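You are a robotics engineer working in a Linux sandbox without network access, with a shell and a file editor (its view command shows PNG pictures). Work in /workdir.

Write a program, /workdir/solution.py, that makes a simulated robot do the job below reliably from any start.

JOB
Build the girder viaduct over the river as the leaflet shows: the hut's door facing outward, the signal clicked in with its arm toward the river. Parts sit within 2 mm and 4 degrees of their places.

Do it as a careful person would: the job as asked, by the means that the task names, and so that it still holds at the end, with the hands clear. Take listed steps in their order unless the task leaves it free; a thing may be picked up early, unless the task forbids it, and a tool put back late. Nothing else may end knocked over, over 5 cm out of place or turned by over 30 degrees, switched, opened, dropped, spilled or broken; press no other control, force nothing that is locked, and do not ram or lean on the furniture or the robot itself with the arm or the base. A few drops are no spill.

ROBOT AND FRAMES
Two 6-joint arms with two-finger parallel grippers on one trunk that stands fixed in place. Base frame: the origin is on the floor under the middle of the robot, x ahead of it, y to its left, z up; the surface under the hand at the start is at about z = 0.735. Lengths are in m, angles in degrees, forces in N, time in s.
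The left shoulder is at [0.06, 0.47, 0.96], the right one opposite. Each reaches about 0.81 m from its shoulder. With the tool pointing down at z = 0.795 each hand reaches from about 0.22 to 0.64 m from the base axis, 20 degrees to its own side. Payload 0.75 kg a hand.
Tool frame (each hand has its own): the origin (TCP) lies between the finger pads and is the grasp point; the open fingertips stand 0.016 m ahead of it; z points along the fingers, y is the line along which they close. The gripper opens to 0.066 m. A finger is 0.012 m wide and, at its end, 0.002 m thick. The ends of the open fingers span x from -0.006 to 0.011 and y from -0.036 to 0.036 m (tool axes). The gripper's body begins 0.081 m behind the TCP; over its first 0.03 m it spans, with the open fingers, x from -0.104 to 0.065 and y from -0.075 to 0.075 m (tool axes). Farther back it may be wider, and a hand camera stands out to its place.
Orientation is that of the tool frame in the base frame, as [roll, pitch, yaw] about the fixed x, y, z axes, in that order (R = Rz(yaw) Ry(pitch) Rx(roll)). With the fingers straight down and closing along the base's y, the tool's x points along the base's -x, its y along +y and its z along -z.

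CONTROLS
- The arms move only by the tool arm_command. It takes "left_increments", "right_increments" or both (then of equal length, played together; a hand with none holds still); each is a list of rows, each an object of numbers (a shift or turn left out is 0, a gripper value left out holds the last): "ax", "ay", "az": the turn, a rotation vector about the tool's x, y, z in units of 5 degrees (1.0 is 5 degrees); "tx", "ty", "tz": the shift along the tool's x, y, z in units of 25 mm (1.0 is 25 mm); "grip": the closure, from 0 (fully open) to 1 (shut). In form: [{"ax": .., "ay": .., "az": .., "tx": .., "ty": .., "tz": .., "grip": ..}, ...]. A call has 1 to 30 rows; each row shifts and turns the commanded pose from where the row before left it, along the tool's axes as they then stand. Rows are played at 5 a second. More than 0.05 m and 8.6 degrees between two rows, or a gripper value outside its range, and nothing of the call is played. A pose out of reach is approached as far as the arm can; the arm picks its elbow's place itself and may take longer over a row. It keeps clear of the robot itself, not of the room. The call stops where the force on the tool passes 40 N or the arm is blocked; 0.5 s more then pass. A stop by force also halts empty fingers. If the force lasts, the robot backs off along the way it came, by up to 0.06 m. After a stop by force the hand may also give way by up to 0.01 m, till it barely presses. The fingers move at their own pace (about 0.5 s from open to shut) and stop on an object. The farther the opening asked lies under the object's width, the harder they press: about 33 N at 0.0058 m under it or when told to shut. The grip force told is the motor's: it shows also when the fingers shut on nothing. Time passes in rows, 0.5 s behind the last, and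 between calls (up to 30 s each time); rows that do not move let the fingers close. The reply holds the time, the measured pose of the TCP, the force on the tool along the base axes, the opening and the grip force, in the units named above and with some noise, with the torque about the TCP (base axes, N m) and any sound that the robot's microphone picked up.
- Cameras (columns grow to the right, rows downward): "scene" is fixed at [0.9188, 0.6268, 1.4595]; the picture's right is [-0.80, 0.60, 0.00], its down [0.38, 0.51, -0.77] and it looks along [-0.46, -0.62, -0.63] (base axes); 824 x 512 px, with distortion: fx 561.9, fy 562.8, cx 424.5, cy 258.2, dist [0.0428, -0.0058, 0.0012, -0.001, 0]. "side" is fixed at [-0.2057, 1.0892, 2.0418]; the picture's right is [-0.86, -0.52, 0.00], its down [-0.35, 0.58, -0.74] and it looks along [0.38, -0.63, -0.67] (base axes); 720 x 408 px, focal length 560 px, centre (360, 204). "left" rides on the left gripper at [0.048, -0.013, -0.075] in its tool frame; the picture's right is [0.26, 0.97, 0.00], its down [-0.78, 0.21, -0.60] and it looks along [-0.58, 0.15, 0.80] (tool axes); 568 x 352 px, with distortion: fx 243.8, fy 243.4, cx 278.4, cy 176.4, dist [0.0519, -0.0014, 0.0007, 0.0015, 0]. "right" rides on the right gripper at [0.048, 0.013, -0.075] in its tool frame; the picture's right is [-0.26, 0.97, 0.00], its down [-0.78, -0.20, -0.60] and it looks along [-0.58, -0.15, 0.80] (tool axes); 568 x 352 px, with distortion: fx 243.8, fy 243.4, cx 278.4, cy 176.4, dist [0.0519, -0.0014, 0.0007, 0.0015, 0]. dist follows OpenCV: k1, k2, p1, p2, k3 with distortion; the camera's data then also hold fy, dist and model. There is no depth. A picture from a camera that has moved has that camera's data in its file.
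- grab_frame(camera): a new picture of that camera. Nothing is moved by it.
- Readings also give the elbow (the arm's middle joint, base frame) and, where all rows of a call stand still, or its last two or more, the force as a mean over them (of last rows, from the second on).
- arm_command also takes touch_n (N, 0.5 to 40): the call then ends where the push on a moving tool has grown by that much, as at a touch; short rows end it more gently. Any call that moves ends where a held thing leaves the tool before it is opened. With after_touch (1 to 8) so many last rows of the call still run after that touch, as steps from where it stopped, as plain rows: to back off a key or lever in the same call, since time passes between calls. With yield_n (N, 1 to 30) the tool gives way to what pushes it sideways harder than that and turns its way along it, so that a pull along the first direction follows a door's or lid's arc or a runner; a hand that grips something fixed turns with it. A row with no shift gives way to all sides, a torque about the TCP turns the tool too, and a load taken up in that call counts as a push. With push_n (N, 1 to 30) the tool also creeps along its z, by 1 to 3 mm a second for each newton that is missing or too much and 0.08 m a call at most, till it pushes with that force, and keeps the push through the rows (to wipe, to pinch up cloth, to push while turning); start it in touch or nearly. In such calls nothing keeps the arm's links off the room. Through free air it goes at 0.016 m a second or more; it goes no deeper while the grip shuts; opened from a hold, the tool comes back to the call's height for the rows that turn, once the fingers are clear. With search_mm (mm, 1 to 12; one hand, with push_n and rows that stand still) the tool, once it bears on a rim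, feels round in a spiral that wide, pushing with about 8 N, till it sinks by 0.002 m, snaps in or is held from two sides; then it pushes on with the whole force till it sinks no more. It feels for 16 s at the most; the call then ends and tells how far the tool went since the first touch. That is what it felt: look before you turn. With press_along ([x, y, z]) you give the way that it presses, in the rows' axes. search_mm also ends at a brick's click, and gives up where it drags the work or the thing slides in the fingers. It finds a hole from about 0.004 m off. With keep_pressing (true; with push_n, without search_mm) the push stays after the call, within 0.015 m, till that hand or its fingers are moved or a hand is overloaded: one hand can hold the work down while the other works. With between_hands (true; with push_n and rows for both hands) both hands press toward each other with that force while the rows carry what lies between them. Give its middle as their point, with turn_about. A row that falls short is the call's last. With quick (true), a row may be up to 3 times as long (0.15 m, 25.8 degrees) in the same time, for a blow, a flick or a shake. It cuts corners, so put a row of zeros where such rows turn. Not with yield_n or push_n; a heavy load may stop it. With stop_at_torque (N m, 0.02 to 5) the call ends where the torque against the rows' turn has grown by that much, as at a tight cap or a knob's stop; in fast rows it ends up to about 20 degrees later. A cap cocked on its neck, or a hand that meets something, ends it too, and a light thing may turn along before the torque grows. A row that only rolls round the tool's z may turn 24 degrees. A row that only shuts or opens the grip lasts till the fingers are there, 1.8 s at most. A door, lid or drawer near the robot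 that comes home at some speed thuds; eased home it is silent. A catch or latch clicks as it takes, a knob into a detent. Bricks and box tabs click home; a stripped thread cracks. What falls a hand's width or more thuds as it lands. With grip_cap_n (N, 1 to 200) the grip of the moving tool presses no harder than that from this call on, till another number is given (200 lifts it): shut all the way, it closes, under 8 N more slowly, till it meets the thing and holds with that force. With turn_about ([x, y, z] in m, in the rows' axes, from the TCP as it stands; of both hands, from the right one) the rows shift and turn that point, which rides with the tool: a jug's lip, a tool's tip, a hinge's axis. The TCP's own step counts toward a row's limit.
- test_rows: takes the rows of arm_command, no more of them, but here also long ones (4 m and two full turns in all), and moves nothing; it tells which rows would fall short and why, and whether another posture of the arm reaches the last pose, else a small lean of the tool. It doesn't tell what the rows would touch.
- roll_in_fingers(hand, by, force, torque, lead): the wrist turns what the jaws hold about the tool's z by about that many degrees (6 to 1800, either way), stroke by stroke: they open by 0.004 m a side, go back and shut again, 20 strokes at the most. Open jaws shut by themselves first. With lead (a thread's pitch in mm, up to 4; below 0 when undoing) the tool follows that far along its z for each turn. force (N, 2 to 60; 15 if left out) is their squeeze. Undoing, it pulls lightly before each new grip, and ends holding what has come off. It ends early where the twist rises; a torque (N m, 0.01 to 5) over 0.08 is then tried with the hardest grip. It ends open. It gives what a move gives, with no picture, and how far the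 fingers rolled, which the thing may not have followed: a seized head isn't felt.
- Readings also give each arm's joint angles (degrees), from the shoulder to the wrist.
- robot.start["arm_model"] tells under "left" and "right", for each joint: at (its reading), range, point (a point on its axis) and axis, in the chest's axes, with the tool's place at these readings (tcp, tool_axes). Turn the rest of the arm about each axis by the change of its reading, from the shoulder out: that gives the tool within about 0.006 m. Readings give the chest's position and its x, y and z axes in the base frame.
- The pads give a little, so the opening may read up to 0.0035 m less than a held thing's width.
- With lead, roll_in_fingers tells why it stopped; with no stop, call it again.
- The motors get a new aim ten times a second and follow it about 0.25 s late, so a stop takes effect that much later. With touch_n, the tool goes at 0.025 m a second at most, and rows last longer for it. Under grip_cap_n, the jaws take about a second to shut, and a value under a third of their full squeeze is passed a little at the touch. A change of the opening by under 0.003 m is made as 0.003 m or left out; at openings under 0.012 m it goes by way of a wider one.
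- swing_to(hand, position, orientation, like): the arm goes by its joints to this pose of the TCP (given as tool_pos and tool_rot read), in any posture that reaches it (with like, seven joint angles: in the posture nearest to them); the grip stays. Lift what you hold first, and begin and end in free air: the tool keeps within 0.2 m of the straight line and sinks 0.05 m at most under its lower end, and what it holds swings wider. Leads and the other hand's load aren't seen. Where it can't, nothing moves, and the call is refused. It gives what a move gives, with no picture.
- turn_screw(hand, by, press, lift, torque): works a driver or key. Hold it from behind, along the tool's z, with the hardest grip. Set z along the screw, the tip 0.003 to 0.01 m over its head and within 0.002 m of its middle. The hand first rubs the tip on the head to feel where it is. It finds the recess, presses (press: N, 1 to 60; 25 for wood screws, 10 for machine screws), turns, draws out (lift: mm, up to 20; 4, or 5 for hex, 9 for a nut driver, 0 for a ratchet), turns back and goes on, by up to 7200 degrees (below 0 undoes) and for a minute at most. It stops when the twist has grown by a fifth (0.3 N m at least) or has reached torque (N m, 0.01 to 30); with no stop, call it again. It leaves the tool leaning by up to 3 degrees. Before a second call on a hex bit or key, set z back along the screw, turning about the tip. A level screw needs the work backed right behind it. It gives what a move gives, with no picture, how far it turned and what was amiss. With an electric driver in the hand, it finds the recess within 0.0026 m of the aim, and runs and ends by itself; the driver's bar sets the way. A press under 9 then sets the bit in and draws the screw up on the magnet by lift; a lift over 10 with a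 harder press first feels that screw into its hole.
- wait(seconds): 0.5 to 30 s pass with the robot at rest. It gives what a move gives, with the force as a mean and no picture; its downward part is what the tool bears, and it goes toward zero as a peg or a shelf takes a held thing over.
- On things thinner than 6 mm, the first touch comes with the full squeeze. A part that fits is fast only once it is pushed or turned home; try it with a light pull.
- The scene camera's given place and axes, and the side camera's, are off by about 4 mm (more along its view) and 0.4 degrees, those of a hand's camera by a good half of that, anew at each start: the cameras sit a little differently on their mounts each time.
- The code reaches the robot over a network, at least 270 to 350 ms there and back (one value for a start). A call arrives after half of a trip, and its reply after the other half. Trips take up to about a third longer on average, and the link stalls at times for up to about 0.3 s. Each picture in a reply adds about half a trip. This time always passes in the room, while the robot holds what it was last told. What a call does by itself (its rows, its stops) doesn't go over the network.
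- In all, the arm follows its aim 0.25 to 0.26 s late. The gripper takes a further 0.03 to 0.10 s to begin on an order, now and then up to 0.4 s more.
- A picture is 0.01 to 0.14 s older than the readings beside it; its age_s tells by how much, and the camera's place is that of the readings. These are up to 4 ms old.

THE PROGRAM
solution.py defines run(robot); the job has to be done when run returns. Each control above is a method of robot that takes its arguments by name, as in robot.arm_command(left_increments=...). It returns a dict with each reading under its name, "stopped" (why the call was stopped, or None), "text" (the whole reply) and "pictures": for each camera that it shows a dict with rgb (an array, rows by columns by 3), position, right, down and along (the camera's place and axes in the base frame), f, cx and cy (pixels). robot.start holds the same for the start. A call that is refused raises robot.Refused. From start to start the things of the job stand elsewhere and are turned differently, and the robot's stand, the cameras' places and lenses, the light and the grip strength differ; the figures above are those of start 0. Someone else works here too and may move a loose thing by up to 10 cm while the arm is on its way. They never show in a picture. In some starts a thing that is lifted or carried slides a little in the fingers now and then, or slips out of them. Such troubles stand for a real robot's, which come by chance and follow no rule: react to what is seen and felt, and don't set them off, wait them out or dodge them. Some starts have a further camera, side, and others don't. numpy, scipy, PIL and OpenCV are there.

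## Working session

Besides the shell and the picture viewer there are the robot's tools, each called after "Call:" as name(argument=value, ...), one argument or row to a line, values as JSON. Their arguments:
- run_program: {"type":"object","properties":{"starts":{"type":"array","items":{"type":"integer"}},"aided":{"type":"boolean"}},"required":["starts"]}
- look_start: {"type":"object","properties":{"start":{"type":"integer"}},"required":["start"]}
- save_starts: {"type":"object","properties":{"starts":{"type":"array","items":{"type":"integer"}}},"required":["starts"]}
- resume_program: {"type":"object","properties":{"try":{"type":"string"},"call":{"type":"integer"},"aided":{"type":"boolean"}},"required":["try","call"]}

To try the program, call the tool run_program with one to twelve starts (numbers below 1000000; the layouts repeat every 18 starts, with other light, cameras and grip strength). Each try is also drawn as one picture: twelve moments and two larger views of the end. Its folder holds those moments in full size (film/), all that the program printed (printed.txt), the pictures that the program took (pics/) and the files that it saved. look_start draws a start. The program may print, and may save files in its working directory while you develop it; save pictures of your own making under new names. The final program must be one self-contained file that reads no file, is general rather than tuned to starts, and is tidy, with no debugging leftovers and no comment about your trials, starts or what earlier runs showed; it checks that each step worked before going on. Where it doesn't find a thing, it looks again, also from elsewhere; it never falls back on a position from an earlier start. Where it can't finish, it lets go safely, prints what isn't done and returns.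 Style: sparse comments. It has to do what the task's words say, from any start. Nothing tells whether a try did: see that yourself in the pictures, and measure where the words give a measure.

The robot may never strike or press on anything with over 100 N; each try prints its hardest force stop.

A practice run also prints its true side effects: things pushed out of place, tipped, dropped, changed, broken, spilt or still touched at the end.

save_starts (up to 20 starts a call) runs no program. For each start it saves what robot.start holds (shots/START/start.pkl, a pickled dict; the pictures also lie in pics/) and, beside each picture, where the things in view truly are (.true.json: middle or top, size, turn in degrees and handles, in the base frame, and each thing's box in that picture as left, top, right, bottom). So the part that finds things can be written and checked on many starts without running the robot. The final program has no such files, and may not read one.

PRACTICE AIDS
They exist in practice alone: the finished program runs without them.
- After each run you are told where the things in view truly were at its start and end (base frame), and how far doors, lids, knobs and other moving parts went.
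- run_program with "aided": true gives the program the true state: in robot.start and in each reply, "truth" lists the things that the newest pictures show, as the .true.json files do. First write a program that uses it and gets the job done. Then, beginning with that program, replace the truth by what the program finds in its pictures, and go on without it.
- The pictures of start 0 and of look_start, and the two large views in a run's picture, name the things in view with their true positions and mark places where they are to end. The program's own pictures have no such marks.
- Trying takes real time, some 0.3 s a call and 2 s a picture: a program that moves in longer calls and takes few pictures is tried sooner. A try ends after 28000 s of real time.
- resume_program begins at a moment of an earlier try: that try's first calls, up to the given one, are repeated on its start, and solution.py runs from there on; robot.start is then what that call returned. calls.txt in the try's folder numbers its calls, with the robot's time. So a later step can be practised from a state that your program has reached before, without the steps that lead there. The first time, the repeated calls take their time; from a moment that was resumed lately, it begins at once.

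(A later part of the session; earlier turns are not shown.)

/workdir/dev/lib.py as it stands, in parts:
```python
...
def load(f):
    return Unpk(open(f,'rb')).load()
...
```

```bash
cd /workdir; cat src/l_skills.py src/m_main.py
```

```text
# ---------------------------------------------------------------- handling a part

SPARE = np.array([0.3, 1.0, 0.5, 0.4, 0.4, 0.5]) * DEG  # more than the play of each joint
AROUND = rot(2, np.arange(12) * 30 * DEG)[:, :, 0]
WALLS = {"short girder": 26, "short deck": 12}  # height of the abutment's wall, past which these have to sink


def sole(kind):
    points = PART_STUDS[kind]
    return points[points[:, 2] < 0.1]


class Fitter(Rig):
    """Takes, passes and sets parts."""

    def glide(self, arm, goal, step=6):
        start = arm.pose()
        d = offset(start, goal)
        count = int(np.linalg.norm(d * (1, 1, 1, 150, 150, 150)) / step) + 2
        self.follow(arm, arm.solve(np.array([nudged(start, d * t) for t in eased(count)])))

    def line_up(self, arm, goal, back, sides):
        """Stops behind the goal and a little aside, so that no joint has to turn back on the way in; gives that side."""
        q = arm.solve(goal)
        starts = arm.solve(np.array([shifted(goal, back + side) for side in sides]))
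        runs, straight = q - starts, q - arm.solve(shifted(goal, back))
        merit = np.where(np.abs(straight) > 0.4 * DEG, runs * np.sign(straight), np.abs(runs))
        k = np.argmax((merit / (0.15, 0.4, 0.6, 1, 0.6, 1))[:, [0, 1, 2, 4]].min(1))
        start, top = starts[k], starts[k] - np.sign(runs[k]) * SPARE
        rise = max(0, (arm.pose(start) - arm.pose())[:3, 3] @ unit(back))
        clear = arm.solve(shifted(arm.pose(), rise * unit(back)))
        legs = [np.linspace(a, b, 2 + int(np.abs(b - a).max() / (2.5 * DEG)) + 1)[1:] for a, b in ((arm.joints, clear), (clear, top))]
        aims = self.aims_for(arm, np.concatenate(legs[int(rise == 0):] + [np.linspace(top, start, 5)]))
        a, b = forward(aims[-2:])  # the controller saves up small turns: leave it half way between its limits
        centred = inverse(nudged(b, np.r_[0, 0, 0, 0.27 * DEG * unit(offset(a, b)[3:])]))
        self.command(arm, np.insert(aims, -1, centred, 0))
        return sides[k]

    def inch(self, arm, target, point):
        """Brings a point that rides with the tool to the target, by a plain shift that does not turn the waist back."""
        move = target - apply(arm.pose(arm.arrival), point[None])[0]
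        A = forward(arm.aim)
        waist = inverse(shifted(A, move))[0] - arm.aim[0]
        if waist * arm.drag[0] < 0:
            move -= waist * np.cross(UP, A[:3, 3] - REACH * A[:3, 2])
        shares = np.linspace(0, 1, 2 + int(np.linalg.norm(move) / 3.5))[1:]
        self.command(arm, np.array([inverse(shifted(A, move * t)) for t in shares]))

    def set_grip(self, arm, width):
        self.command(arm, np.array([arm.aim]), width)

    def relax(self, arm):
        """Aims where the arm is, so that it neither pushes nor springs."""
        arm.drag, arm.free = np.zeros(6), False
        self.command(arm, np.array([arm.joints + SAG] * 2))

    def check(self, arm, body, mm, deg):
        """Looks at a part that may have moved about this much; tells whether it was seen."""
        world = self.world
        before = inv(arm.pose()) @ body.pose  #dev
        world.loosen(body, mm, deg)
        view = self.last_view = self.look(arm.hand)
        for other in world.parts:
            if other.local is None or other.support is None:
                continue
            if other.support < (0.62 if other is body else 0.4):
                world.rethink(view, other, 5, 12 if other.arm else 6)
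            other.misses = other.misses + 1 if other.support < 0.3 else 0
        LOG("look", arm.hand, view.share, body.kind, body.support, "moved", degs(offset(before, inv(arm.pose()) @ body.pose)), [(b.kind, round(float(b.support), 2)) for b in world.parts if b.local is not None and b.support is not None and b.support < 0.5] or "")  #dev
        SHOW(world, view)  #dev
        return (body.support or 0) >= SEEN

    def withdraw(self, arm, gap):
        self.set_grip(arm, min(arm.width + 2 * gap + 1, OPEN))
        self.glide(arm, backed(arm.pose(), RUN_UP), 5)

    def take(self, arm, body, grasp, width, gap):
        """Shuts the fingers on a part, from this pose of the tool on it."""
        self.travel(arm, arm.solve(backed(body.pose @ grasp, RUN_UP)), grip=min(width + 2 * gap, OPEN))
        if not self.check(arm, body, 1, 1.5):
            if not body.arm:
                self.world.lose(body)
            raise Trouble("the %s is not where it was" % body.kind)
        goal = body.pose @ grasp
        try:
            side = self.line_up(arm, goal, -22 * goal[:3, 2], 2.2 * AROUND @ goal[:3, :3].T)
            for back, keep in ((13, 0.5), (5, 0.15), (0, 0)):
                self.inch(arm, backed(goal, back)[:3, 3] + keep * side, np.zeros(3))
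            miss = (inv(goal) @ arm.pose())[:3, 3]
            self.set_grip(arm, 0)
            LOG("shut", arm.width, width, miss)  #dev
            if not -3.5 < arm.width - width < 1.5 + 0.1 * width or arm.width < 1.5:
                self.set_grip(arm, min(width + 2 * gap, OPEN))
                raise Trouble("the fingers did not shut on the " + body.kind)
        except Trouble:
            self.glide(arm, backed(arm.pose(), RUN_UP), 5)
            if body.local is not None:
                self.world.loosen(body, 3, 5)
            raise

    def pick(self, plan):
        (arm, k, _), body = plan.legs[0], plan.body
        grasp = inv(body.pose) @ plan.picks[arm].tools[k]
        self.park(self.other(arm))
        body.failures.append((arm, "take", plan.poses[k]))
        self.take(arm, body, grasp, plan.widths[k], plan.picks[arm].gaps[k])
        body.failures.pop()
        self.world.attach(body, arm, plan.poses[k])
        self.glide(arm, shifted(arm.pose(), 28 * UP), 5)
        self.check(arm, body, 0.5, 2)

    def hand_over(self, plan):
        (taker, k, air), body = plan.legs[1], plan.body
        giver = body.arm
        self.park(taker)
        self.travel(giver, giver.solve(air @ inv(body.local)))
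        self.check(giver, body, 1, 3)
        body.failures.append((taker, "pass", plan.poses[k]))
        self.take(taker, body, plan.poses[k], plan.widths[k], GAPS[0])
        body.failures.pop()
        self.world.attach(body, taker, plan.poses[k])
        giver.free = False
        self.withdraw(giver, GAPS[0])
        self.check(taker, body, 0.5, 2)
        self.park(giver)

    def bedding(self, kind, place):
        """How far the parts on which this one will rest stand off their own places."""
        world, feet = self.world, apply(place, sole(kind)) - UP
        shifts = [np.zeros(3)]
        for body in world.parts:
            if body.step is not None:
                actual = inv(world.river.pose) @ body.pose
                nominal = misfit(body.step, actual)[1]
                under = feet[depth_in(body.model.solids, apply(inv(nominal), feet)) > -2]
                if len(under):
                    shifts += 2 * [(apply(actual @ inv(nominal), under) - under).mean(0)]
        return np.mean(shifts, 0) * (1, 1, 0)

    def peck(self, arm, body, place):
        """Lowers the held part once onto its place, given in the river's frame; tells whether it seems to have gone in."""
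        river = self.world.river
        wall = WALLS.get(body.kind, POCKET_DEPTH)
        sides = 2.6 * AROUND if wall == POCKET_DEPTH else np.array([(-1.4 * np.sign(place[0, 3]), 5 * s, 0) for s in SIDES])

        def miss():
            return offset(river.pose @ place, body.pose)

        def lower(height, aside=0):
            self.inch(arm, (river.pose @ place)[:3, 3] + height * UP + aside, body.local[:3, 3])
            LOG("      ", height, degs(miss()))  #dev

        for _ in range(3):
            goal = shifted(river.pose @ place, POCKET_DEPTH * UP) @ inv(body.local)
            side = self.line_up(arm, goal, (wall + 7) * UP, sides @ river.pose[:3, :3].T)
            if not self.sighted:
                self.sighted = self.check(arm, body, 0.5, 2.5)
            LOG("   top", degs(miss()))  #dev
            ends = np.cross(miss()[3:], sole(body.kind) @ body.pose[:3, :3].T)
            if np.abs(ends[:, :2]).max() < 0.3 and np.abs(miss()[3:5]).max() < 0.9 * DEG:
                break
        self.sighted = False
        for height in sorted({wall + 8.5, wall + 5.5, wall + 2.5, min(wall + 2.5, 20.5), 11.5, 8.5}, reverse=True):
            lower(height, side * ((height - 7) / (wall + 6)) ** 1.5)
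            if wall - 6 < height < wall:
                self.check(arm, body, 0.3, 2)
            if miss()[2] > height + 3 or np.abs(miss()[3:]).max() > 2 * DEG:
                arm.free = False
                return False
        lower(2.5)
        arm.free = False
        if miss()[2] > 4.6:
            return False
        lower(-1)
        return True

    def seat(self, plan, step):
        world, body, arm = self.world, plan.body, plan.body.arm
        place = inv(world.river.pose) @ plan.end
        place = shifted(place, self.bedding(body.kind, LEAFLET[step][1]))
        body.failures.append((arm, "set", inv(body.local)))
        above = shifted(world.river.pose @ place, (WALLS.get(body.kind, POCKET_DEPTH) + 20) * UP)
        self.travel(arm, arm.solve(above @ inv(body.local)))
        self.sighted = self.check(arm, body, 1, 3)
        for n in range(14):
            vary = 0.32 * np.sqrt(max(n - 1, 0)) * rot(2, 2.4 * n)[:, 0]
            if self.peck(arm, body, shifted(place, vary)):
                if body.kind == "signal":
                    self.click(arm, body)
                self.sighted = self.check(arm, body, 0.7, 2.5)
                feet = sole(body.kind)
                proud = (apply(inv(world.river.pose) @ body.pose, feet) - apply(place, feet))[:, 2].max()
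                LOG("   proud", proud, degs(offset(world.river.pose @ place, body.pose)))  #dev
                if proud < 3.2:
                    break
                self.sighted = False
        else:
            self.glide(arm, above @ inv(body.local))
            raise Trouble("the %s does not go in" % body.kind)
        LOG("IN", body.kind, "after", n + 1)  #dev
        body.failures.pop()
        self.let_go(arm, body, plan.gap, world.river.pose @ misfit(step, inv(world.river.pose) @ body.pose)[1])
        LOG("   misfit", degs(offset(misfit(step, inv(world.river.pose) @ body.pose)[1], inv(world.river.pose) @ body.pose)))  #dev
        if body.local is None or misfit(step, inv(world.river.pose) @ body.pose)[0] > 1:
            raise Trouble("the %s does not sit right" % body.kind)
        body.step = step

    def click(self, arm, body):
        down = (arm.pose()[:3, :3].T @ -UP).tolist()
        for force in (10, 20, 30):
            self.command(arm, np.array([arm.aim] * 10), push_n=force, press_along=down)
            self.check(arm, body, 0.7, 2.5)
            LOG("   click", force, degs(offset(self.world.river.pose @ LEAFLET[-1][1], body.pose)))  #dev

    def let_go(self, arm, body, gap, rest):
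        """Leaves the held part, which should come to rest in this pose, and looks whether it has."""
        world = self.world
        self.relax(arm)
        arm.held = None
        world.put(body, rest, spread(0.3, 0.5), world.river)
        self.withdraw(arm, gap)
        if not self.check(arm, body, 1, 1.5):
            world.lose(body)


def misfit(step, pose):
    """How far a pose in the river's frame is off this step's place, 1 being as much as is safe, and the nearest right pose."""
    kind, place = LEAFLET[step]
    places = place @ TWINS[kind]
    errors = [max(np.linalg.norm(d[:3]) / 1.6, np.linalg.norm(d[3:]) / (3 * DEG)) for d in (offset(T, pose) for T in places)]
    return min(errors), places[np.argmin(errors)]


# ---------------------------------------------------------------- the job

class Builder(Fitter):
    """Finds the kit and builds it up, step by step."""

    def overhead(self):
        """The free space if anything might stand anywhere."""
        terrain = self.terrain()
        terrain.layers = np.maximum(terrain.layers, MAT + 125)
        return terrain

    def rise(self, arm, terrain):
        """Takes a hand up by the shortest way into the free space of this terrain."""
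        shape, T = probe(arm.hand, arm.width), arm.pose()
        inward = unit((arm.base.local[:3, 3] - T[:3, 3]) * (1, 1, 0))
        moves = sorted((h * UP + d * inward for h in range(0, 300, 30) for d in (0, 50, 110)), key=np.linalg.norm)
        postures = np.clip(arm.solve(np.array([shifted(T, move) for move in moves])), LOWEST, HIGHEST)
        postures = postures[~self.blocked(arm, postures, terrain, shape, 1)]
        if not len(postures) or np.abs(postures[0] - arm.joints).max() > DEG:
            self.travel(arm, postures[0] if len(postures) else PARKED)

    def survey(self, points, count):
        """Pictures from above that show these points from several sides."""
        rng, terrain = self.world.rng, self.overhead()
        options = []
        for arm in self.arms.values():
            self.rise(arm, terrain)
            spots = points[rng.permutation(len(points))[:min(24, 2 * count)]]
            q = np.concatenate([self.viewpoints(arm, spot, rng.uniform(250, 285) / np.sin(dip * DEG), [dip], terrain)
                                for spot in spots for dip in (55, 75)])
            q = q[rng.permutation(len(q))[:700]]
            sharp, lines = self.sightlines(arm, q, points)
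            options += [(arm, *option) for option in zip(q, np.minimum(sharp / 0.75, 1) ** 2, lines)]
        if not options:
            return []
        sharp, lines = (np.array([option[k] for option in options], np.float32) for k in (2, 3))
        need, chosen = np.ones_like(sharp), []
        for _ in range(count):
            k = np.argmax((sharp * need).sum(1))
            chosen.append(options[k][:2])
            alike = np.exp(((lines * lines[k]).sum(2) - 1) / 0.15)
            need *= 1 - sharp[k] * (0.55 + 0.42 * alike)
        views = []
        for arm in self.arms.values():
            todo = [q for owner, q in chosen if owner is arm]
            if todo:
                self.park(self.other(arm))
            while todo:
                k = np.argmin([np.abs(q - arm.joints).sum() for q in todo])
                self.travel(arm, todo.pop(k), terrain, grip=14)
                views.append(self.look(arm.hand))
        return views

    def missing(self):
        return [b for b in self.world.parts if b.local is None]

    def search(self, centre=None, radius=130):
        """Looks for the missing parts around a place, or all over the table."""
        world = self.world
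        local = grid(np.arange(-490, 491, 28), np.arange(-230, 181, 28), 0).reshape(-1, 3)
        points = apply(world.river.pose, local[(local[:, 1] < 116) | (np.abs(local[:, 0]) > 210)])
        if centre is not None:
            distance = np.linalg.norm((points - centre)[:, :2], axis=1)
            points = points[distance < distance.min() + radius]
        views = self.survey(points, 14 if centre is None else 4)
        if centre is None:
            for arm in self.arms.values():
                self.park(arm)
        views.append(self.look("scene"))
        low, high = points.min(0)[:2] - 20, points.max(0)[:2] + 20
        for sure, again in ((0.7, False), (0.62, False), (0.56, True)):
            if again and doubtful:
                views += self.survey(np.array([fit.pose[:3, 3] for fit in doubtful]), 1 + 2 * min(len(doubtful), 3))
            elif again:
                break
            for view in views:
                self.restate(view)
            doubtful = find_parts(world, views, self.terrain(), low, high, sure)
            LOG("search", centre, sure, "missing", [b.kind for b in self.missing()], [(f.kind, round(float(f.support), 2)) for f in doubtful])  #dev
            if not self.missing():
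                break

    def get_bearings(self):
        world = self.world
        views = {camera: View(picture) for camera, picture in self.robot.start["pictures"].items()}
        for hand in HANDS:
            world.track(views[hand], hand, world.jaws[hand])
        lock_on_river(world, views)
        for camera, view in views.items():
            world.observe(view, camera)
        self.search()

    def open_steps(self):
        return sorted(set(range(len(LEAFLET))) - {b.step for b in self.world.parts})

    def advance(self, step):
        """Does the next thing that this step of the leaflet needs."""
        world = self.world
        kind, place = LEAFLET[step]
        held = [b for b in world.parts if b.arm]
        if not held:
            for body in world.parts:
                if body.local is not None and body.misses > 2:
                    LOG("gone", body.kind)  #dev
                    world.lose(body)
            for body in self.missing():
                if body.local is None and body.last is not None:
                    centre, body.last = body.last, None
                    self.search(centre)
        loose = held or [b for b in world.parts if b.kind == kind and b.step is None and b.local is not None]
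        if not loose:
            self.search()
            raise Trouble("no %s was in sight" % kind)
        goals = world.river.pose @ place @ TWINS[kind]
        plans = []
        for body in sorted(loose, key=lambda b: -(inv(world.river.pose) @ b.pose)[0, 3] * np.sign(place[0, 3])):
            if all(plan.cost > PASS for plan in plans):
                plans.append(Plan(self, body, goals, self.terrain([body])))
        plan = min(plans, key=lambda p: p.cost)
        LOG("PLAN", step, kind, DESC(plan))  #dev
        if not plan.legs:
            raise Trouble("no way to bring the %s to its place" % kind)
        if not held:
            self.pick(plan)
        elif len(plan.legs) > 1:
            self.hand_over(plan)
        else:
            self.seat(plan, step)
            DUMP("s%d" % (step + 1), self)  #dev

    def build(self):
        setbacks = 0
        while self.open_steps() and setbacks < 8:
            try:
                self.advance(self.open_steps()[0])
            except Trouble as trouble:
                LOG("TROUBLE", trouble)  #dev
                setbacks += 1
        for arm in self.arms.values():
            self.park(arm)


def run(robot):
    builder = Builder(robot)
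    builder.get_bearings()
    DUMP("s0", builder)  #dev
    builder.build()
```

```bash
cd /workdir; cat src/j_find.py; cat dev/hooks.py dev/build.py dev/sum.sh
```

```text
# ---------------------------------------------------------------- finding the river scene

def grid(xs, ys, z):
    return np.stack(np.broadcast_arrays(xs[:, None], ys[None, :], z), -1).astype(float)


def river_guesses(view, cell=6):
    """Level poses at which a picture shows the river scene's pattern of grass and water."""
    span = np.arange(-35, 36) * cell
    xs, ys = np.arange(-100, 1200, cell), np.arange(-800, 800, cell)
    pixel, depth = view.project(grid(xs, ys, MAT + 25))
    shown = view.shows(pixel) & (depth > 50)
    tone = tone_of(view.colours(pixel))[..., 1:]
    tone = np.float32(np.clip(tone - np.median(tone[shown], 0), -0.6, 0.6) * shown[..., None])
    plan = grid(span, span, 0.0)
    model = MODELS["river scene"]
    top = model.skin_normal[:, 2] > 0.5
    nearest = np.linalg.norm(plan[:, :, None, :2] - model.skin[top, :2], axis=-1).argmin(-1)
    margin = np.max(np.abs(plan[..., :2]) - model.high[:2], -1)
    pattern = TONES[np.where(margin < 0, model.skin_material[top][nearest], MATERIALS.index("mat"))][..., 1:]
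    pattern = np.float32((pattern - pattern[margin < 24].mean(0)) * (margin < 24)[..., None])
    guesses = []
    for yaw in range(0, 360, 6):
        turned = cv2.warpAffine(pattern, cv2.getRotationMatrix2D((35, 35), yaw, 1), (71, 71))
        _, score, _, (j, i) = cv2.minMaxLoc(cv2.matchTemplate(tone, turned, cv2.TM_CCORR))
        guesses.append((score, frame(rot(2, yaw * DEG), (xs[i + 35], ys[j + 35], MAT))))
    scores = np.array([score for score, _ in guesses])
    peaks = np.nonzero((scores >= np.roll(scores, 1)) & (scores >= np.roll(scores, -1)))[0]
    return [guesses[k][1] for k in peaks[np.argsort(-scores[peaks])][:3]]


def lock_on_river(world, views):
    """Puts the river scene and its board where one of these pictures shows them best."""
    doubt = spread((25, 25, 0.3), (0.05, 0.05, 3))
    trials = []
    for camera, view in views.items():
        for rank, guess in enumerate(river_guesses(view)):
            world.put(world.river, guess, doubt)
            trials.append(((world.track(view, camera, [world.river], np.inf) or 0) - 0.04 * rank, camera, guess))
    for share, camera, guess in sorted(trials, key=lambda t: -t[0])[:2]:
        world.put(world.river, guess, doubt)
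        if (world.track(views[camera], camera, [world.river]) or 0) > 0.66:
            world.put(world.board, world.river.pose, spread((0.4, 0.4, 0.02), (0.01, 0.01, 0.15)), world.river)
            return True
    world.river.local = None
    return False


# ---------------------------------------------------------------- finding the parts

def likeness(tone, wanted, darker, lighter, slack):
    d = tone - wanted
    shade = np.maximum(np.maximum(d[..., 0] - lighter, -darker - d[..., 0]), 0)
    return np.exp(-0.5 * ((shade / 0.08) ** 2 + (d[..., 1] ** 2 + 0.6 * d[..., 2] ** 2) / slack ** 2))


class Clues:
    """Where a picture differs from what is known to be there, at half its size."""

    def __init__(self, world, view):
        self.view = view
        stage = self.stage = Stage(view, world.still_life() + view.arms)
        pixels = grid(np.arange(0.5, view.size[1], 2), np.arange(0.5, view.size[0], 2), 0)[..., 1::-1]
        shape = pixels.shape[:2]
        depth, solid, side = stage.cast(pixels.reshape(-1, 2))
        material, expected = stage.material[solid].reshape(shape), stage.tones(solid, side).reshape(shape + (3,))
        tone = tone_of(cv2.resize(cv2.GaussianBlur(view.rgb, (0, 0), 0.7), shape[::-1], interpolation=cv2.INTER_AREA))
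        rays = view.rays(pixels.reshape(-1, 2)) @ view.pose[:3, :3].T
        reach = (view.pose[2, 3] - TABLE) / np.maximum(-rays[:, 2], 1e-3)
        spot = apply(inv(world.board.pose), view.pose[:3, 3] + reach[:, None] * rays).reshape(shape + (3,))
        shown = view.shows(pixels)
        mat = (material == MATERIALS.index("mat")) & shown
        beyond = (material < 0) & ((np.abs(spot[..., 0]) > 750) | (spot[..., 1] < -232) | (spot[..., 1] > 450))
        table = (material < 0) & shown & ~beyond
        self.usable = mat.sum() > 500
        if not self.usable:
            return
        near = table & (np.abs(spot[..., 0]) < 520) & (spot[..., 1] > -215) & (spot[..., 1] < 330)
        cast = np.median(tone[mat], 0) - TONES[MATERIALS.index("mat")]
        tone -= cast
        wooden = near & (tone[..., 1] > 0) & (tone[..., 2] < -0.05)
        expected[table] = np.median(tone[wooden], 0) if wooden.sum() > 50 else TONES[MATERIALS.index("table")]
        rough = np.sqrt(cv2.blur(cv2.Laplacian(tone[..., 0], cv2.CV_32F) ** 2, (3, 3)))
        smooth = np.exp(-(np.maximum(rough / np.median(rough[mat | wooden]) - 1.8, 0) / 1.5) ** 2)
        ground = (mat | table) * likeness(tone, expected, 0.6, 0.5, 0.04) * smooth + 1e-3
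        light = cv2.GaussianBlur(ground * (tone - expected)[..., 0], (0, 0), 14) / cv2.GaussianBlur(ground, (0, 0), 14)
        tone[..., 0] -= np.clip(light, -0.6, 0.5)
        self.known = np.select([mat, table], [likeness(tone, expected, 0.22, 0.25, 0.028),
                                              likeness(tone, expected, 0.2, 0.2, 0.05) * (0.3 + 0.7 * smooth)],
                               likeness(tone, expected, 0.4, 0.4, 0.1))
        self.known[table & (view.rgb[view.index(pixels)].min(-1) > 200)] = 1
        blind = np.isin(material, [MATERIALS.index(name) for name in ("card", "finger")]) | beyond | ~shown
        self.blind = cv2.dilate(np.uint8(blind), np.ones((3, 3), np.uint8)) > 0
        self.depth = cv2.erode(np.float32(depth.reshape(shape)), np.ones((3, 3), np.uint8))
        self.tone, self.maps = tone, {}

    def evidence(self, kind):
        """From -1 to 1: whether each pixel shows a part of this kind rather than what is known."""
        if kind not in self.maps:
            like = np.sqrt(np.max([likeness(self.tone, TONES[m], 0.95, 0.3, 0.045 + 0.2 * np.linalg.norm(TONES[m, 1:]))
                                   for m in np.unique(MODELS[kind].skin_material)], 0))
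            self.maps[kind] = np.float16((1 - self.known) * (1.2 * like - 0.2) + self.known * (0.5 * like - 0.9))
        return self.maps[kind]

    def locate(self, points):
        """The place of each point in the maps, and the weight of the look at it: zero where it is hidden."""
        pixel, depth = self.view.project(points)
        rows, cols = self.view.index(pixel)
        at = np.int32(rows // 2 * self.depth.shape[1] + cols // 2)
        clear = (depth > 20) & (depth < self.depth.take(at) + 8) & ~self.blind.take(at)
        return at, clear * np.minimum(self.view.f / np.maximum(depth, 1), 1) ** 2


class Volume:
    """What several pictures tell about the space over a part of the table."""

    def __init__(self, clues, low, high, voxel=3.0):
        self.low, self.voxel = np.array(low, float), voxel
        self.axes = [np.arange(a, b, voxel) for a, b in zip(low, high)]
        self.shape = np.array([len(axis) for axis in self.axes])
        self.filled, self.seen = np.zeros((2, self.shape.prod()), np.float32)
        self.looks = []
        for k in np.array_split(np.arange(len(self.seen), dtype=np.int32), 1 + len(self.seen) // 40000):
            points = np.stack([axis[i] for axis, i in zip(self.axes, np.unravel_index(k, self.shape))], -1)
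            at, weight = map(np.array, zip(*(c.locate(points) for c in clues)))
            known = np.array([c.known.take(a) for c, a in zip(clues, at)])
            self.filled[k], self.seen[k] = (1 - 0.85 * known * (weight > 0)).prod(0), weight.sum(0)
            odd = (weight * known).sum(0) < 0.8 * self.seen[k]
            self.looks += [(c, k[use], a[use], np.float16(w[use])) for c, a, w in zip(clues, at, weight) for use in [odd & (w > 0)]]

    def evidence(self, kind):
        total = -0.7 * self.seen
        for c, k, at, weight in self.looks:
            total[k] += weight * (np.float32(c.evidence(kind).take(at)) + 0.7)
        return total / (self.seen + 0.05)

    def index(self, points):
        k = np.clip((points - self.low) / self.voxel + 0.5, 0, self.shape - 1).astype(np.int32)
        return (k[..., 0] * self.shape[1] + k[..., 1]) * self.shape[2] + k[..., 2]

    def hunches(self, kind, spots, count):
        """For each way of lying, the poses over these spots at which such a part best fills what is unexplained."""
        model, evidence, crowd = MODELS[kind], self.evidence(kind), self.filled * (self.seen > 0)
        halo = model.skin + 7 * model.skin_normal
        halo = halo[depth_in(model.solids, halo) < -5]
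        found = []
        for n, (rest, tipping) in enumerate(RESTS[kind]):
            inner, outer = apply(rest, model.skin[:70] - 1.5 * model.skin_normal[:70]), apply(rest, halo)
            outer = outer[outer[:, 2] > 2][:50]
            core = np.sort(inner[:, 2])[5:50:8, None] * UP
            first = evidence[self.index(spots[:, None] + core)].mean(1)
            likely = spots[np.argsort(-first)[:min(1200, (first > -0.15).sum())]]
            if not len(likely) or tipping < 6 * DEG and n != 1:
                continue
            step = min(15, 500 / model.radius)
            turns = rot(2, np.arange(0, 360 / (len(TWINS[kind]) if abs(rest[2, 2]) > 0.9 else 1), step) * DEG)
            score = np.array([evidence[self.index(likely[:, None] + inner @ R.T)].mean(1)
                              - 0.6 * crowd[self.index(likely[:, None] + outer @ R.T)].mean(1) for R in turns])
            best = score.max(0)
            for _ in range(count + 2):
                k = best.argmax()
                if best[k] < -0.3:
                    break
                yaws = [score[:, k].argmax()]
                for other in np.argsort(-score[:, k]):
                    if score[other, k] > best[k] - 0.12 and all(abs(other - y) % (len(turns) - 1) * step > 40 for y in yaws):
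                        yaws.append(other)
                found += [(score[y, k] - 0.03 * (n > 0), frame(turns[y], likely[k]) @ rest) for y in yaws[:4]]
                best[np.linalg.norm(likely - likely[k], axis=1) < 22] = -9
        return sorted(found, key=lambda f: -f[0])


def settled(kind, T, terrain):
    """This pose, lowered and tilted till the part lies on what is under it."""
    points, centre = apply(T, PART_STUDS[kind]), apply(T, FILLING[kind]).mean(0)
    points = points[points[:, 2] < points[:, 2].min() + 12]
    arm = points - centre
    lifts = np.c_[np.ones(len(arm)), arm[:, 1], -arm[:, 0]]
    best = linprog((1, 0, 0), -lifts, points[:, 2] - terrain.bare[terrain.cells(points)], bounds=[(-60, 60)] + 2 * [(-0.4, 0.4)])
    if best.x is None:
        return T
    return nudged(T, carry(T[:3, 3] - centre) @ np.r_[0, 0, best.x, 0])


class Fit:
    """A part laid on the edges in the pictures that show it best, and how well they bear it out."""

    def __init__(self, kind, T, clues, terrain, rng):
        self.kind, self.pose, self.merit, self.support, self.colour = kind, T, -1e9, 0, 0
        model = MODELS[kind]
        skin = model.skin[:150] - model.skin_normal[:150]
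        sights = sorted(clues, key=lambda c: -c.locate(apply(T, skin[:30]))[1].sum())[:4]
        points = apply(T, PART_STUDS[kind])
        ground = terrain.bare[terrain.cells(points)]
        cov = spread((3, 3, 0.5), (0.7, 0.7, 6))
        if np.ptp(ground) < 1 or abs(np.quantile(ground, 0.4) - MAT) < 0.5 and ground.max() < MAT + 7:
            T = shifted(T, (np.quantile(ground, 0.4) - points[:, 2].min()) * UP)
        else:
            T, cov = settled(kind, T, terrain), spread((3, 3, 2.5), (4, 4, 6))

        def edges():
            return [e for e in (Edges(Stage(c.view, [(model, T)], c.stage), model, T) for c in sights) if len(e)]

        groups = edges()
        if sum(map(len, groups)) < 20:
            return
        total = sweep(groups, T[:3, 3], cov, rng, 160)[0][0]
        T = nudged(T, total)
        for reach, widths in ((4, (1.8, 1.3)), (2.5, (1, 0.8))):
            groups, d = [e.measure(reach) for e in edges()], np.zeros(6)
            for width in widths:
                fits = [(e.jacobian, *e.information(e.jacobian @ d, width)) for e in groups]
                H = np.linalg.inv(cov) + sum(J.T @ (J * weight[:, None]) for J, weight, _ in fits)
                d = np.linalg.solve(H, sum(J.T @ (weight * target) for J, weight, target in fits) - np.linalg.solve(cov, total))
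            T, total = nudged(T, d), total + d
        mass = sum(e.contrast.sum() for e in groups)
        looks = [(c.evidence(kind).take(at), weight) for c in clues for at, weight in [c.locate(apply(T, skin))]]
        self.pose = T
        self.support = sum(e.match(e.jacobian @ d, 0.8)[0] @ e.contrast for e in groups) / (mass + 3)
        self.colour = sum(value @ weight for value, weight in looks) / (sum(weight.sum() for _, weight in looks) + 1)
        self.merit = (self.support - 0.45 + 0.25 * (self.colour - 0.3)) * np.sqrt(mass)

    def lookalikes(self):
        """Other poses that a picture could confuse with this one."""
        if "deck" in self.kind or "girder" in self.kind:
            return [self.pose @ frame(None, (s * 8, 0, 0)) for s in SIDES]
        centre = apply(self.pose, FILLING[self.kind]).mean(0)
        turns = range(45, 360, 45) if self.kind == "signal" else (90, 180, 270)
        poses = [frame(R, centre - R @ centre) @ self.pose for R in rot(2, np.array(turns) * DEG)]
        if self.pose[2, 2] < 0.7:
            poses += [self.pose @ frame(rot(2, turn * DEG)) for turn in (90, 180, 270)]
        return poses

    def overlaps(self, other):
        pairs = ((self, other), (other, self))
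        return np.linalg.norm((self.pose - other.pose)[:3, 3]) < 130 and any(
            (MODELS[a.kind].inside(apply(inv(a.pose) @ b.pose, FILLING[b.kind][:200])) >= 0).mean() > 0.15 for a, b in pairs)


def allot(fits, lost, found):
    """The best fits that do not overlap, one for each lost part at most."""
    chosen = {}
    for fit in sorted(fits, key=lambda f: -f.merit):
        body = next((b for b in lost if b.kind == fit.kind and b not in chosen), None)
        if body and fit.merit > 0 and not any(fit.overlaps(other) for other in found + list(chosen.values())):
            chosen[body] = fit
    return chosen


def find_parts(world, views, terrain, low, high, sure):
    """Looks between these corners for the parts whose places are not known; puts those that it is sure of, and gives the others' best fits."""
    clues = [c for c in (Clues(world, view) for view in views) if c.usable]
    lost = [b for b in world.parts if b.local is None]
    found = [b for b in world.parts if b.local is not None]
    volume = Volume(clues, (*low, TABLE + 1.5), (*high, MAT + 100))
    spots = grid(np.arange(low[0], high[0], 4), np.arange(low[1], high[1], 4), 0).reshape(-1, 3)
    spots = spots[apply(inv(world.board.pose), spots)[:, 1] > -228]
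    spots[:, 2] = cv2.erode(terrain.bare, np.ones((5, 5), np.uint8))[terrain.cells(spots)]
    fits = []
    for kind in dict.fromkeys(b.kind for b in lost):
        count = sum(b.kind == kind for b in lost)
        hunches = [T for _, T in volume.hunches(kind, spots, count)][:4 * count + (4 if len(lost) > 5 else 14)]
        if kind == "signal":
            hunches.append(world.board.pose @ frame(None, HOLDER))
        fits += [Fit(kind, T, clues, terrain, world.rng) for T in hunches]
    doubtful = list(allot(fits, lost, found).values())
    doubtful += [max(rivals, key=lambda f: f.merit) for kind in KIT for fit in doubtful if kind != fit.kind and kind[-4:] == fit.kind[-4:]
                 for rivals in [[f for f in fits if f.kind == kind and f.overlaps(fit)]] if rivals]
    for fit in doubtful:
        fits += [Fit(fit.kind, T, clues, terrain, world.rng) for T in fit.lookalikes()]
    chosen = allot(fits, lost, found)
    FITS[:] = [fits, chosen]  #dev
    for body, fit in chosen.items():
        if fit.support > sure and fit.colour > 0:
            world.put(body, fit.pose, spread(0.8, 1.2), world.river)
    return [fit for body, fit in chosen.items() if body.local is None]

import pickle, time, traceback, io, copy
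np.set_printoptions(suppress=True, precision=1, linewidth=200)
FITS = []
TAPE, RECS, T0 = [], [], [time.time(), 0.0]
def degs(d): return " ".join("%.1f" % x for x in np.r_[d[:3], d[3:] / DEG])
def DESC(p):
    out = ['%s w%.0f c%s' % (a.hand[0], p.widths[k], np.round(apply(p.poses[k], PINCH[None])[0]).astype(int).tolist()) for a, k, _ in p.legs]
    if p.legs:
        a, k, _ = p.legs[-1]; T = p.end @ p.poses[k]
        out.append('lean %.0f tilt %.0f lee %.0f gap %.0f' % (np.linalg.norm(offset(p.end, p.goal)[3:]) / DEG, np.arccos(-T[2, 2]) / DEG, leeway(a.solve(T)) / DEG, p.gap))
    return ' > '.join(out) + ' cost %.1f' % p.cost
def LOG(*a):
    with open("log.txt", "a") as f:
        print("%4d %5.0f %4.0f" % (len(TAPE), T0[1], time.time() - T0[0]), *[round(float(x), 2) if isinstance(x, (float, np.floating)) else x for x in a], file=f)
def REC(*a): RECS.append(copy.deepcopy(a))
class Pk(pickle.Pickler):
    def persistent_id(self, o):
        if isinstance(o, Model):
            for k, m in list(MODELS.items()) + [(("F", s), m) for s, m in FINGERS.items()] + [(("P", s), m) for s, m in PALMS.items()] + [(("U", 0), UPPER_ARM), (("L", 0), FOREARM)]:
                if m is o: return ("model", k)
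        if isinstance(o, type) and globals().get(o.__name__) is o and o.__module__ == Model.__module__: return ("class", o.__name__)
        if isinstance(o, Proxy): return ("none", 0)
    def reducer_override(self, o):
        if isinstance(o, View):
            d = dict(o.__dict__, distances=None, maps={}); d["rgb"] = o.rgb.astype(np.float16)
            return (object.__new__, (View,), d)
        return NotImplemented
def DUMP(name, o):
    with open(name + ".pkl", "wb") as f: Pk(f).dump(o)
    LOG("dumped", name)
class Proxy:
    def __init__(s, robot): s._r = robot; s.start = robot.start; s.Refused = robot.Refused
    def __getattr__(s, name):
        f = getattr(s._r, name)
        def call(**k):
            r = f(**k); TAPE.append((name, k, r)); T0[1] = r.get("clock", T0[1]); return r
        return call
class Unpk(pickle.Unpickler):
    def persistent_load(self, p):
        if p[0] == "none": return None
        if p[0] == "class": return globals()[p[1]]
        k = p[1]
        return MODELS[k] if isinstance(k, str) else {"F": FINGERS, "P": PALMS, "U": [UPPER_ARM], "L": [FOREARM]}[k[0]][k[1]]
def LOAD(f, robot):
    rig = Unpk(open("/workdir/runs/" + f + ".pkl", "rb")).load(); rig.robot = robot
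    return rig
def wrapped(inner):
    def run(robot):
        T0[0] = time.time(); TAPE.clear(); RECS.clear()
        try: inner(Proxy(robot))
        except Exception:
            LOG(traceback.format_exc()); print(traceback.format_exc()[-1500:])
        finally:
            LOG("end, MB", __import__("resource").getrusage(0).ru_maxrss // 1024); pickle.dump((robot.start, TAPE), open("tape.pkl", "wb")); pickle.dump(RECS, open("recs.pkl", "wb"))
    return run
def SHOW(w, v):
    im = (255 * (cv2.resize(v.rgb, None, fx=2, fy=2, interpolation=cv2.INTER_CUBIC).clip(0, 255) / 255) ** .75).astype(np.uint8)
    for _, e, _ in w.sight(v, v.camera, w.bodies()):
        for q, c in zip(e.pixel, e.measure(2.5).match(np.zeros(len(e)), .8)[0]):
            cv2.circle(im, tuple(((q + .5) * 8 - 2).astype(int)), 4, (255, 0, 255) if c > .4 else (0, 255, 255), -1, cv2.LINE_AA, 2)
    cv2.imwrite("o%04d.jpg" % len(TAPE), im[..., ::-1], [1, 88])
def TRUE(w, body):
    T = [t for t in TAPE[-1][2].get("truth", []) if t["name"].split()[-1] == body.kind.split()[-1]]
    c = apply(body.pose, body.model.middle[None])[0]
    if T:
        t = min(T, key=lambda t: np.linalg.norm(np.array(t["centre"]) * 1000 - c))
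        LOG("   true", t["centre"], t["yaw"], t["tilt"], "est", c, np.arctan2(body.pose[1, 0], body.pose[0, 0]) / DEG, np.arccos(min(1, body.pose[2, 2])) / DEG)
import glob,sys,re
final='final' in sys.argv
src=''.join(open(f).read() for f in sorted(glob.glob('/workdir/src/*.py')))
if final:
    src=''.join(l for l in src.splitlines(True) if not l.rstrip().endswith('#dev'))
else:
    src+=open('/workdir/dev/hooks.py').read()
    for a in sys.argv[1:]: src+='\n'+open(a).read()
    src+='\nrun=wrapped(run)\n'
open('/workdir/solution.py','w').write(src); compile(src,'solution.py','exec'); print(len(src.splitlines()),'lines')
#!/bin/bash
grep -E "PLAN|IN |TROUBLE|STOP|search|gone|misfit|end, MB|Error|click" runs/$1/log.txt | cut -c1-${2:-170}
```

```bash
cd /workdir; ls runs/019_start8 | head -20; ls runs/019_start8/film | head -20; python - <<'E'
import pickle
for run,rng in (("019_start8",range(924,934)),("019_start3",range(1056,1066))):
    st,T=pickle.load(open(f"runs/{run}/tape.pkl","rb"))
    for i in rng:
        if i>=len(T): break
        n,k,r=T[i]
        print(i,n,{a:b for a,b in k.items() if 'incr' not in a}, r['text'][:400].replace("\n"," | ") if n!='grab_frame' else '')
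E
```

```text
calls.txt
film
film.png
log.txt
o0041.jpg
o0048.jpg
o0051.jpg
o0058.jpg
o0064.jpg
o0070.jpg
o0076.jpg
o0082.jpg
o0088.jpg
o0094.jpg
o0100.jpg
o0106.jpg
o0112.jpg
o0118.jpg
o0124.jpg
o0130.jpg
00_0s.png
01_62s.png
02_112s.png
03_206s.png
04_286s.png
05_444s.png
06_620s.png
07_897s.png
08_1049s.png
09_1296s.png
10_1513s.png
11_1779s.png
924 arm_command {} clock: 1762.6 | left_tool_pos: [0.3538, 0.4717, 1.16] | left_tool_rot: [-178.3, 26.1, -178.8] | left_contact_force: [0.1, 0.3, 0.6] | left_torque: [0.01, -0.02, 0.02] | left_width: 0.045 | left_grip_force: 0.0 | left_joint angles: [-1.6, -26.8, 0.0, 100.4, 1.9, 80.4, -0.8] | left_elbow: [-0.0221, 0.4682, 1.2551] | right_tool_pos: [0.3988, -0.2134, 0.8646] | right_tool_rot: [41.1, 80.3, 135.3] | right_contact_force: [-5
925 arm_command {'push_n': 10, 'press_along': [0.992221512298419, 5.728356948177386e-05, -0.12448480730931692]} clock: 1765.5 | left_tool_pos: [0.3538, 0.4717, 1.16] | left_tool_rot: [-178.3, 26.1, -178.8] | left_contact_force: [0.7, 0.0, 1.1] | left_mean force: [-0.11, 0.0, -0.01] | left_torque: [0.0, 0.0, -0.01] | left_width: 0.045 | left_grip_force: 0.1 | left_joint angles: [-1.6, -26.8, 0.0, 100.4, 1.9, 80.4, -0.8] | left_elbow: [-0.0221, 0.4682, 1.2551] | right_tool_pos: [0.3998, -0.2136, 0.8645] | right_tool_rot: [38.5, 79
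926 grab_frame {'camera': 'right'} 
927 arm_command {'push_n': 20, 'press_along': [0.992221512298419, 5.728356948177386e-05, -0.12448480730931692]} clock: 1769.3 | left_tool_pos: [0.3538, 0.4717, 1.16] | left_tool_rot: [-178.3, 26.1, -178.8] | left_contact_force: [0.6, 0.1, -0.7] | left_mean force: [0.06, -0.11, 0.05] | left_torque: [0.02, -0.03, -0.01] | left_width: 0.045 | left_grip_force: 0.1 | left_joint angles: [-1.6, -26.8, 0.0, 100.4, 1.9, 80.4, -0.8] | left_elbow: [-0.0221, 0.4682, 1.2551] | right_tool_pos: [0.3998, -0.2142, 0.8631] | right_tool_rot: [33.9
928 grab_frame {'camera': 'right'} 
929 arm_command {'push_n': 30, 'press_along': [0.992221512298419, 5.728356948177386e-05, -0.12448480730931692]} clock: 1773.1 | left_tool_pos: [0.3538, 0.4717, 1.16] | left_tool_rot: [-178.3, 26.1, -178.8] | left_contact_force: [0.7, 0.2, -0.2] | left_mean force: [0.02, 0.19, -0.17] | left_torque: [-0.01, 0.0, -0.01] | left_width: 0.045 | left_grip_force: 0.1 | left_joint angles: [-1.6, -26.8, 0.0, 100.4, 1.9, 80.4, -0.8] | left_elbow: [-0.0221, 0.4682, 1.2551] | right_tool_pos: [0.4, -0.2132, 0.8549] | right_tool_rot: [28.7, 78
930 grab_frame {'camera': 'right'} 
931 grab_frame {'camera': 'right'} 
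932 arm_command {} clock: 1776.2 | left_tool_pos: [0.3538, 0.4717, 1.16] | left_tool_rot: [-178.3, 26.1, -178.8] | left_contact_force: [-0.8, -0.3, -1.0] | left_torque: [-0.04, -0.02, 0.03] | left_width: 0.045 | left_grip_force: 0.0 | left_joint angles: [-1.6, -26.8, 0.0, 100.4, 1.9, 80.4, -0.8] | left_elbow: [-0.0221, 0.4682, 1.2551] | right_tool_pos: [0.3999, -0.2133, 0.8526] | right_tool_rot: [20.2, 76.7, 116.1] | right_contact_force:
933 arm_command {} clock: 1777.5 | left_tool_pos: [0.3538, 0.4717, 1.16] | left_tool_rot: [-178.3, 26.1, -178.8] | left_contact_force: [0.0, 0.0, 0.7] | left_mean force: [-0.26, 0.07, 0.0] | left_torque: [-0.02, 0.05, -0.02] | left_width: 0.045 | left_grip_force: 0.0 | left_joint angles: [-1.6, -26.8, 0.0, 100.4, 1.9, 80.4, -0.8] | left_elbow: [-0.0221, 0.4682, 1.2551] | right_tool_pos: [0.3965, -0.2123, 0.8301] | right_tool_rot: [27.0, 
1056 arm_command {} clock: 2025.7 | left_tool_pos: [0.456, -0.1018, 0.8696] | left_tool_rot: [175.1, 64.2, 89.1] | left_contact_force: [-9.1, 8.8, 6.7] | left_torque: [0.15, 0.0, -0.08] | left_width: 0.003 | left_grip_force: 31.7 | left_joint angles: [45.8, 54.0, 0.0, 62.0, 81.5, 35.6, -101.8] | left_elbow: [0.2538, 0.2711, 1.0878] | right_tool_pos: [0.3534, -0.4749, 1.1541] | right_tool_rot: [178.7, 26.5, 179.1] | right_contact_force: [0
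1057 arm_command {'push_n': 10, 'press_along': [0.9082675675648056, -0.008526751625411017, 0.4183029048627811]} clock: 2028.6 | left_tool_pos: [0.4563, -0.1054, 0.8643] | left_tool_rot: [175.8, 65.5, 89.9] | left_contact_force: [-8.3, 7.9, 11.4] | left_mean force: [-6.86, 7.93, 9.5] | left_torque: [0.18, 0.12, -0.07] | left_width: 0.003 | left_grip_force: 31.9 | left_joint angles: [45.9, 55.4, 0.0, 61.3, 84.5, 35.5, -104.1] | left_elbow: [0.2551, 0.2681, 1.0822] | right_tool_pos: [0.3534, -0.4749, 1.1541] | right_tool_rot: [178.
1058 grab_frame {'camera': 'left'} 
1059 arm_command {'push_n': 20, 'press_along': [0.9082675675648056, -0.008526751625411017, 0.4183029048627811]} clock: 2032.4 | left_tool_pos: [0.4578, -0.111, 0.8622] | left_tool_rot: [175.8, 67.4, 90.1] | left_contact_force: [-9.3, 10.6, 20.0] | left_mean force: [-7.74, 8.38, 17.63] | left_torque: [-0.01, 0.18, 0.04] | left_width: 0.003 | left_grip_force: 31.6 | left_joint angles: [46.1, 56.9, 0.0, 59.8, 87.8, 35.8, -106.6] | left_elbow: [0.2572, 0.266, 1.0738] | right_tool_pos: [0.3534, -0.475, 1.1541] | right_tool_rot: [178.
1060 grab_frame {'camera': 'left'} 
1061 arm_command {'push_n': 30, 'press_along': [0.9082675675648056, -0.008526751625411017, 0.4183029048627811]} clock: 2036.3 | left_tool_pos: [0.4558, -0.1168, 0.8298] | left_tool_rot: [168.1, 67.4, 81.4] | left_contact_force: [-13.4, 12.1, 27.8] | left_mean force: [-8.83, 8.78, 22.91] | left_torque: [1.35, -0.17, 0.5] | left_width: 0.0019 | left_grip_force: 32.2 | left_joint angles: [46.5, 61.6, 0.0, 57.3, 91.7, 35.9, -114.2] | left_elbow: [0.2612, 0.258, 1.0499] | right_tool_pos: [0.3534, -0.4749, 1.1541] | right_tool_rot: [1
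1062 grab_frame {'camera': 'left'} 
1063 grab_frame {'camera': 'left'} 
1064 arm_command {} clock: 2039.8 | left_tool_pos: [0.4564, -0.1207, 0.8316] | left_tool_rot: [164.9, 68.0, 77.8] | left_contact_force: [8.4, -10.6, -2.1] | left_torque: [0.01, 0.04, -0.04] | left_width: 0.0019 | left_grip_force: 32.1 | left_joint angles: [46.6, 62.4, 0.0, 55.9, 92.2, 36.3, -115.3] | left_elbow: [0.2619, 0.257, 1.0458] | left hand out of reach, approached as far as the arm can: row 1 (row 1: joint 2 at its end (1 is a
```

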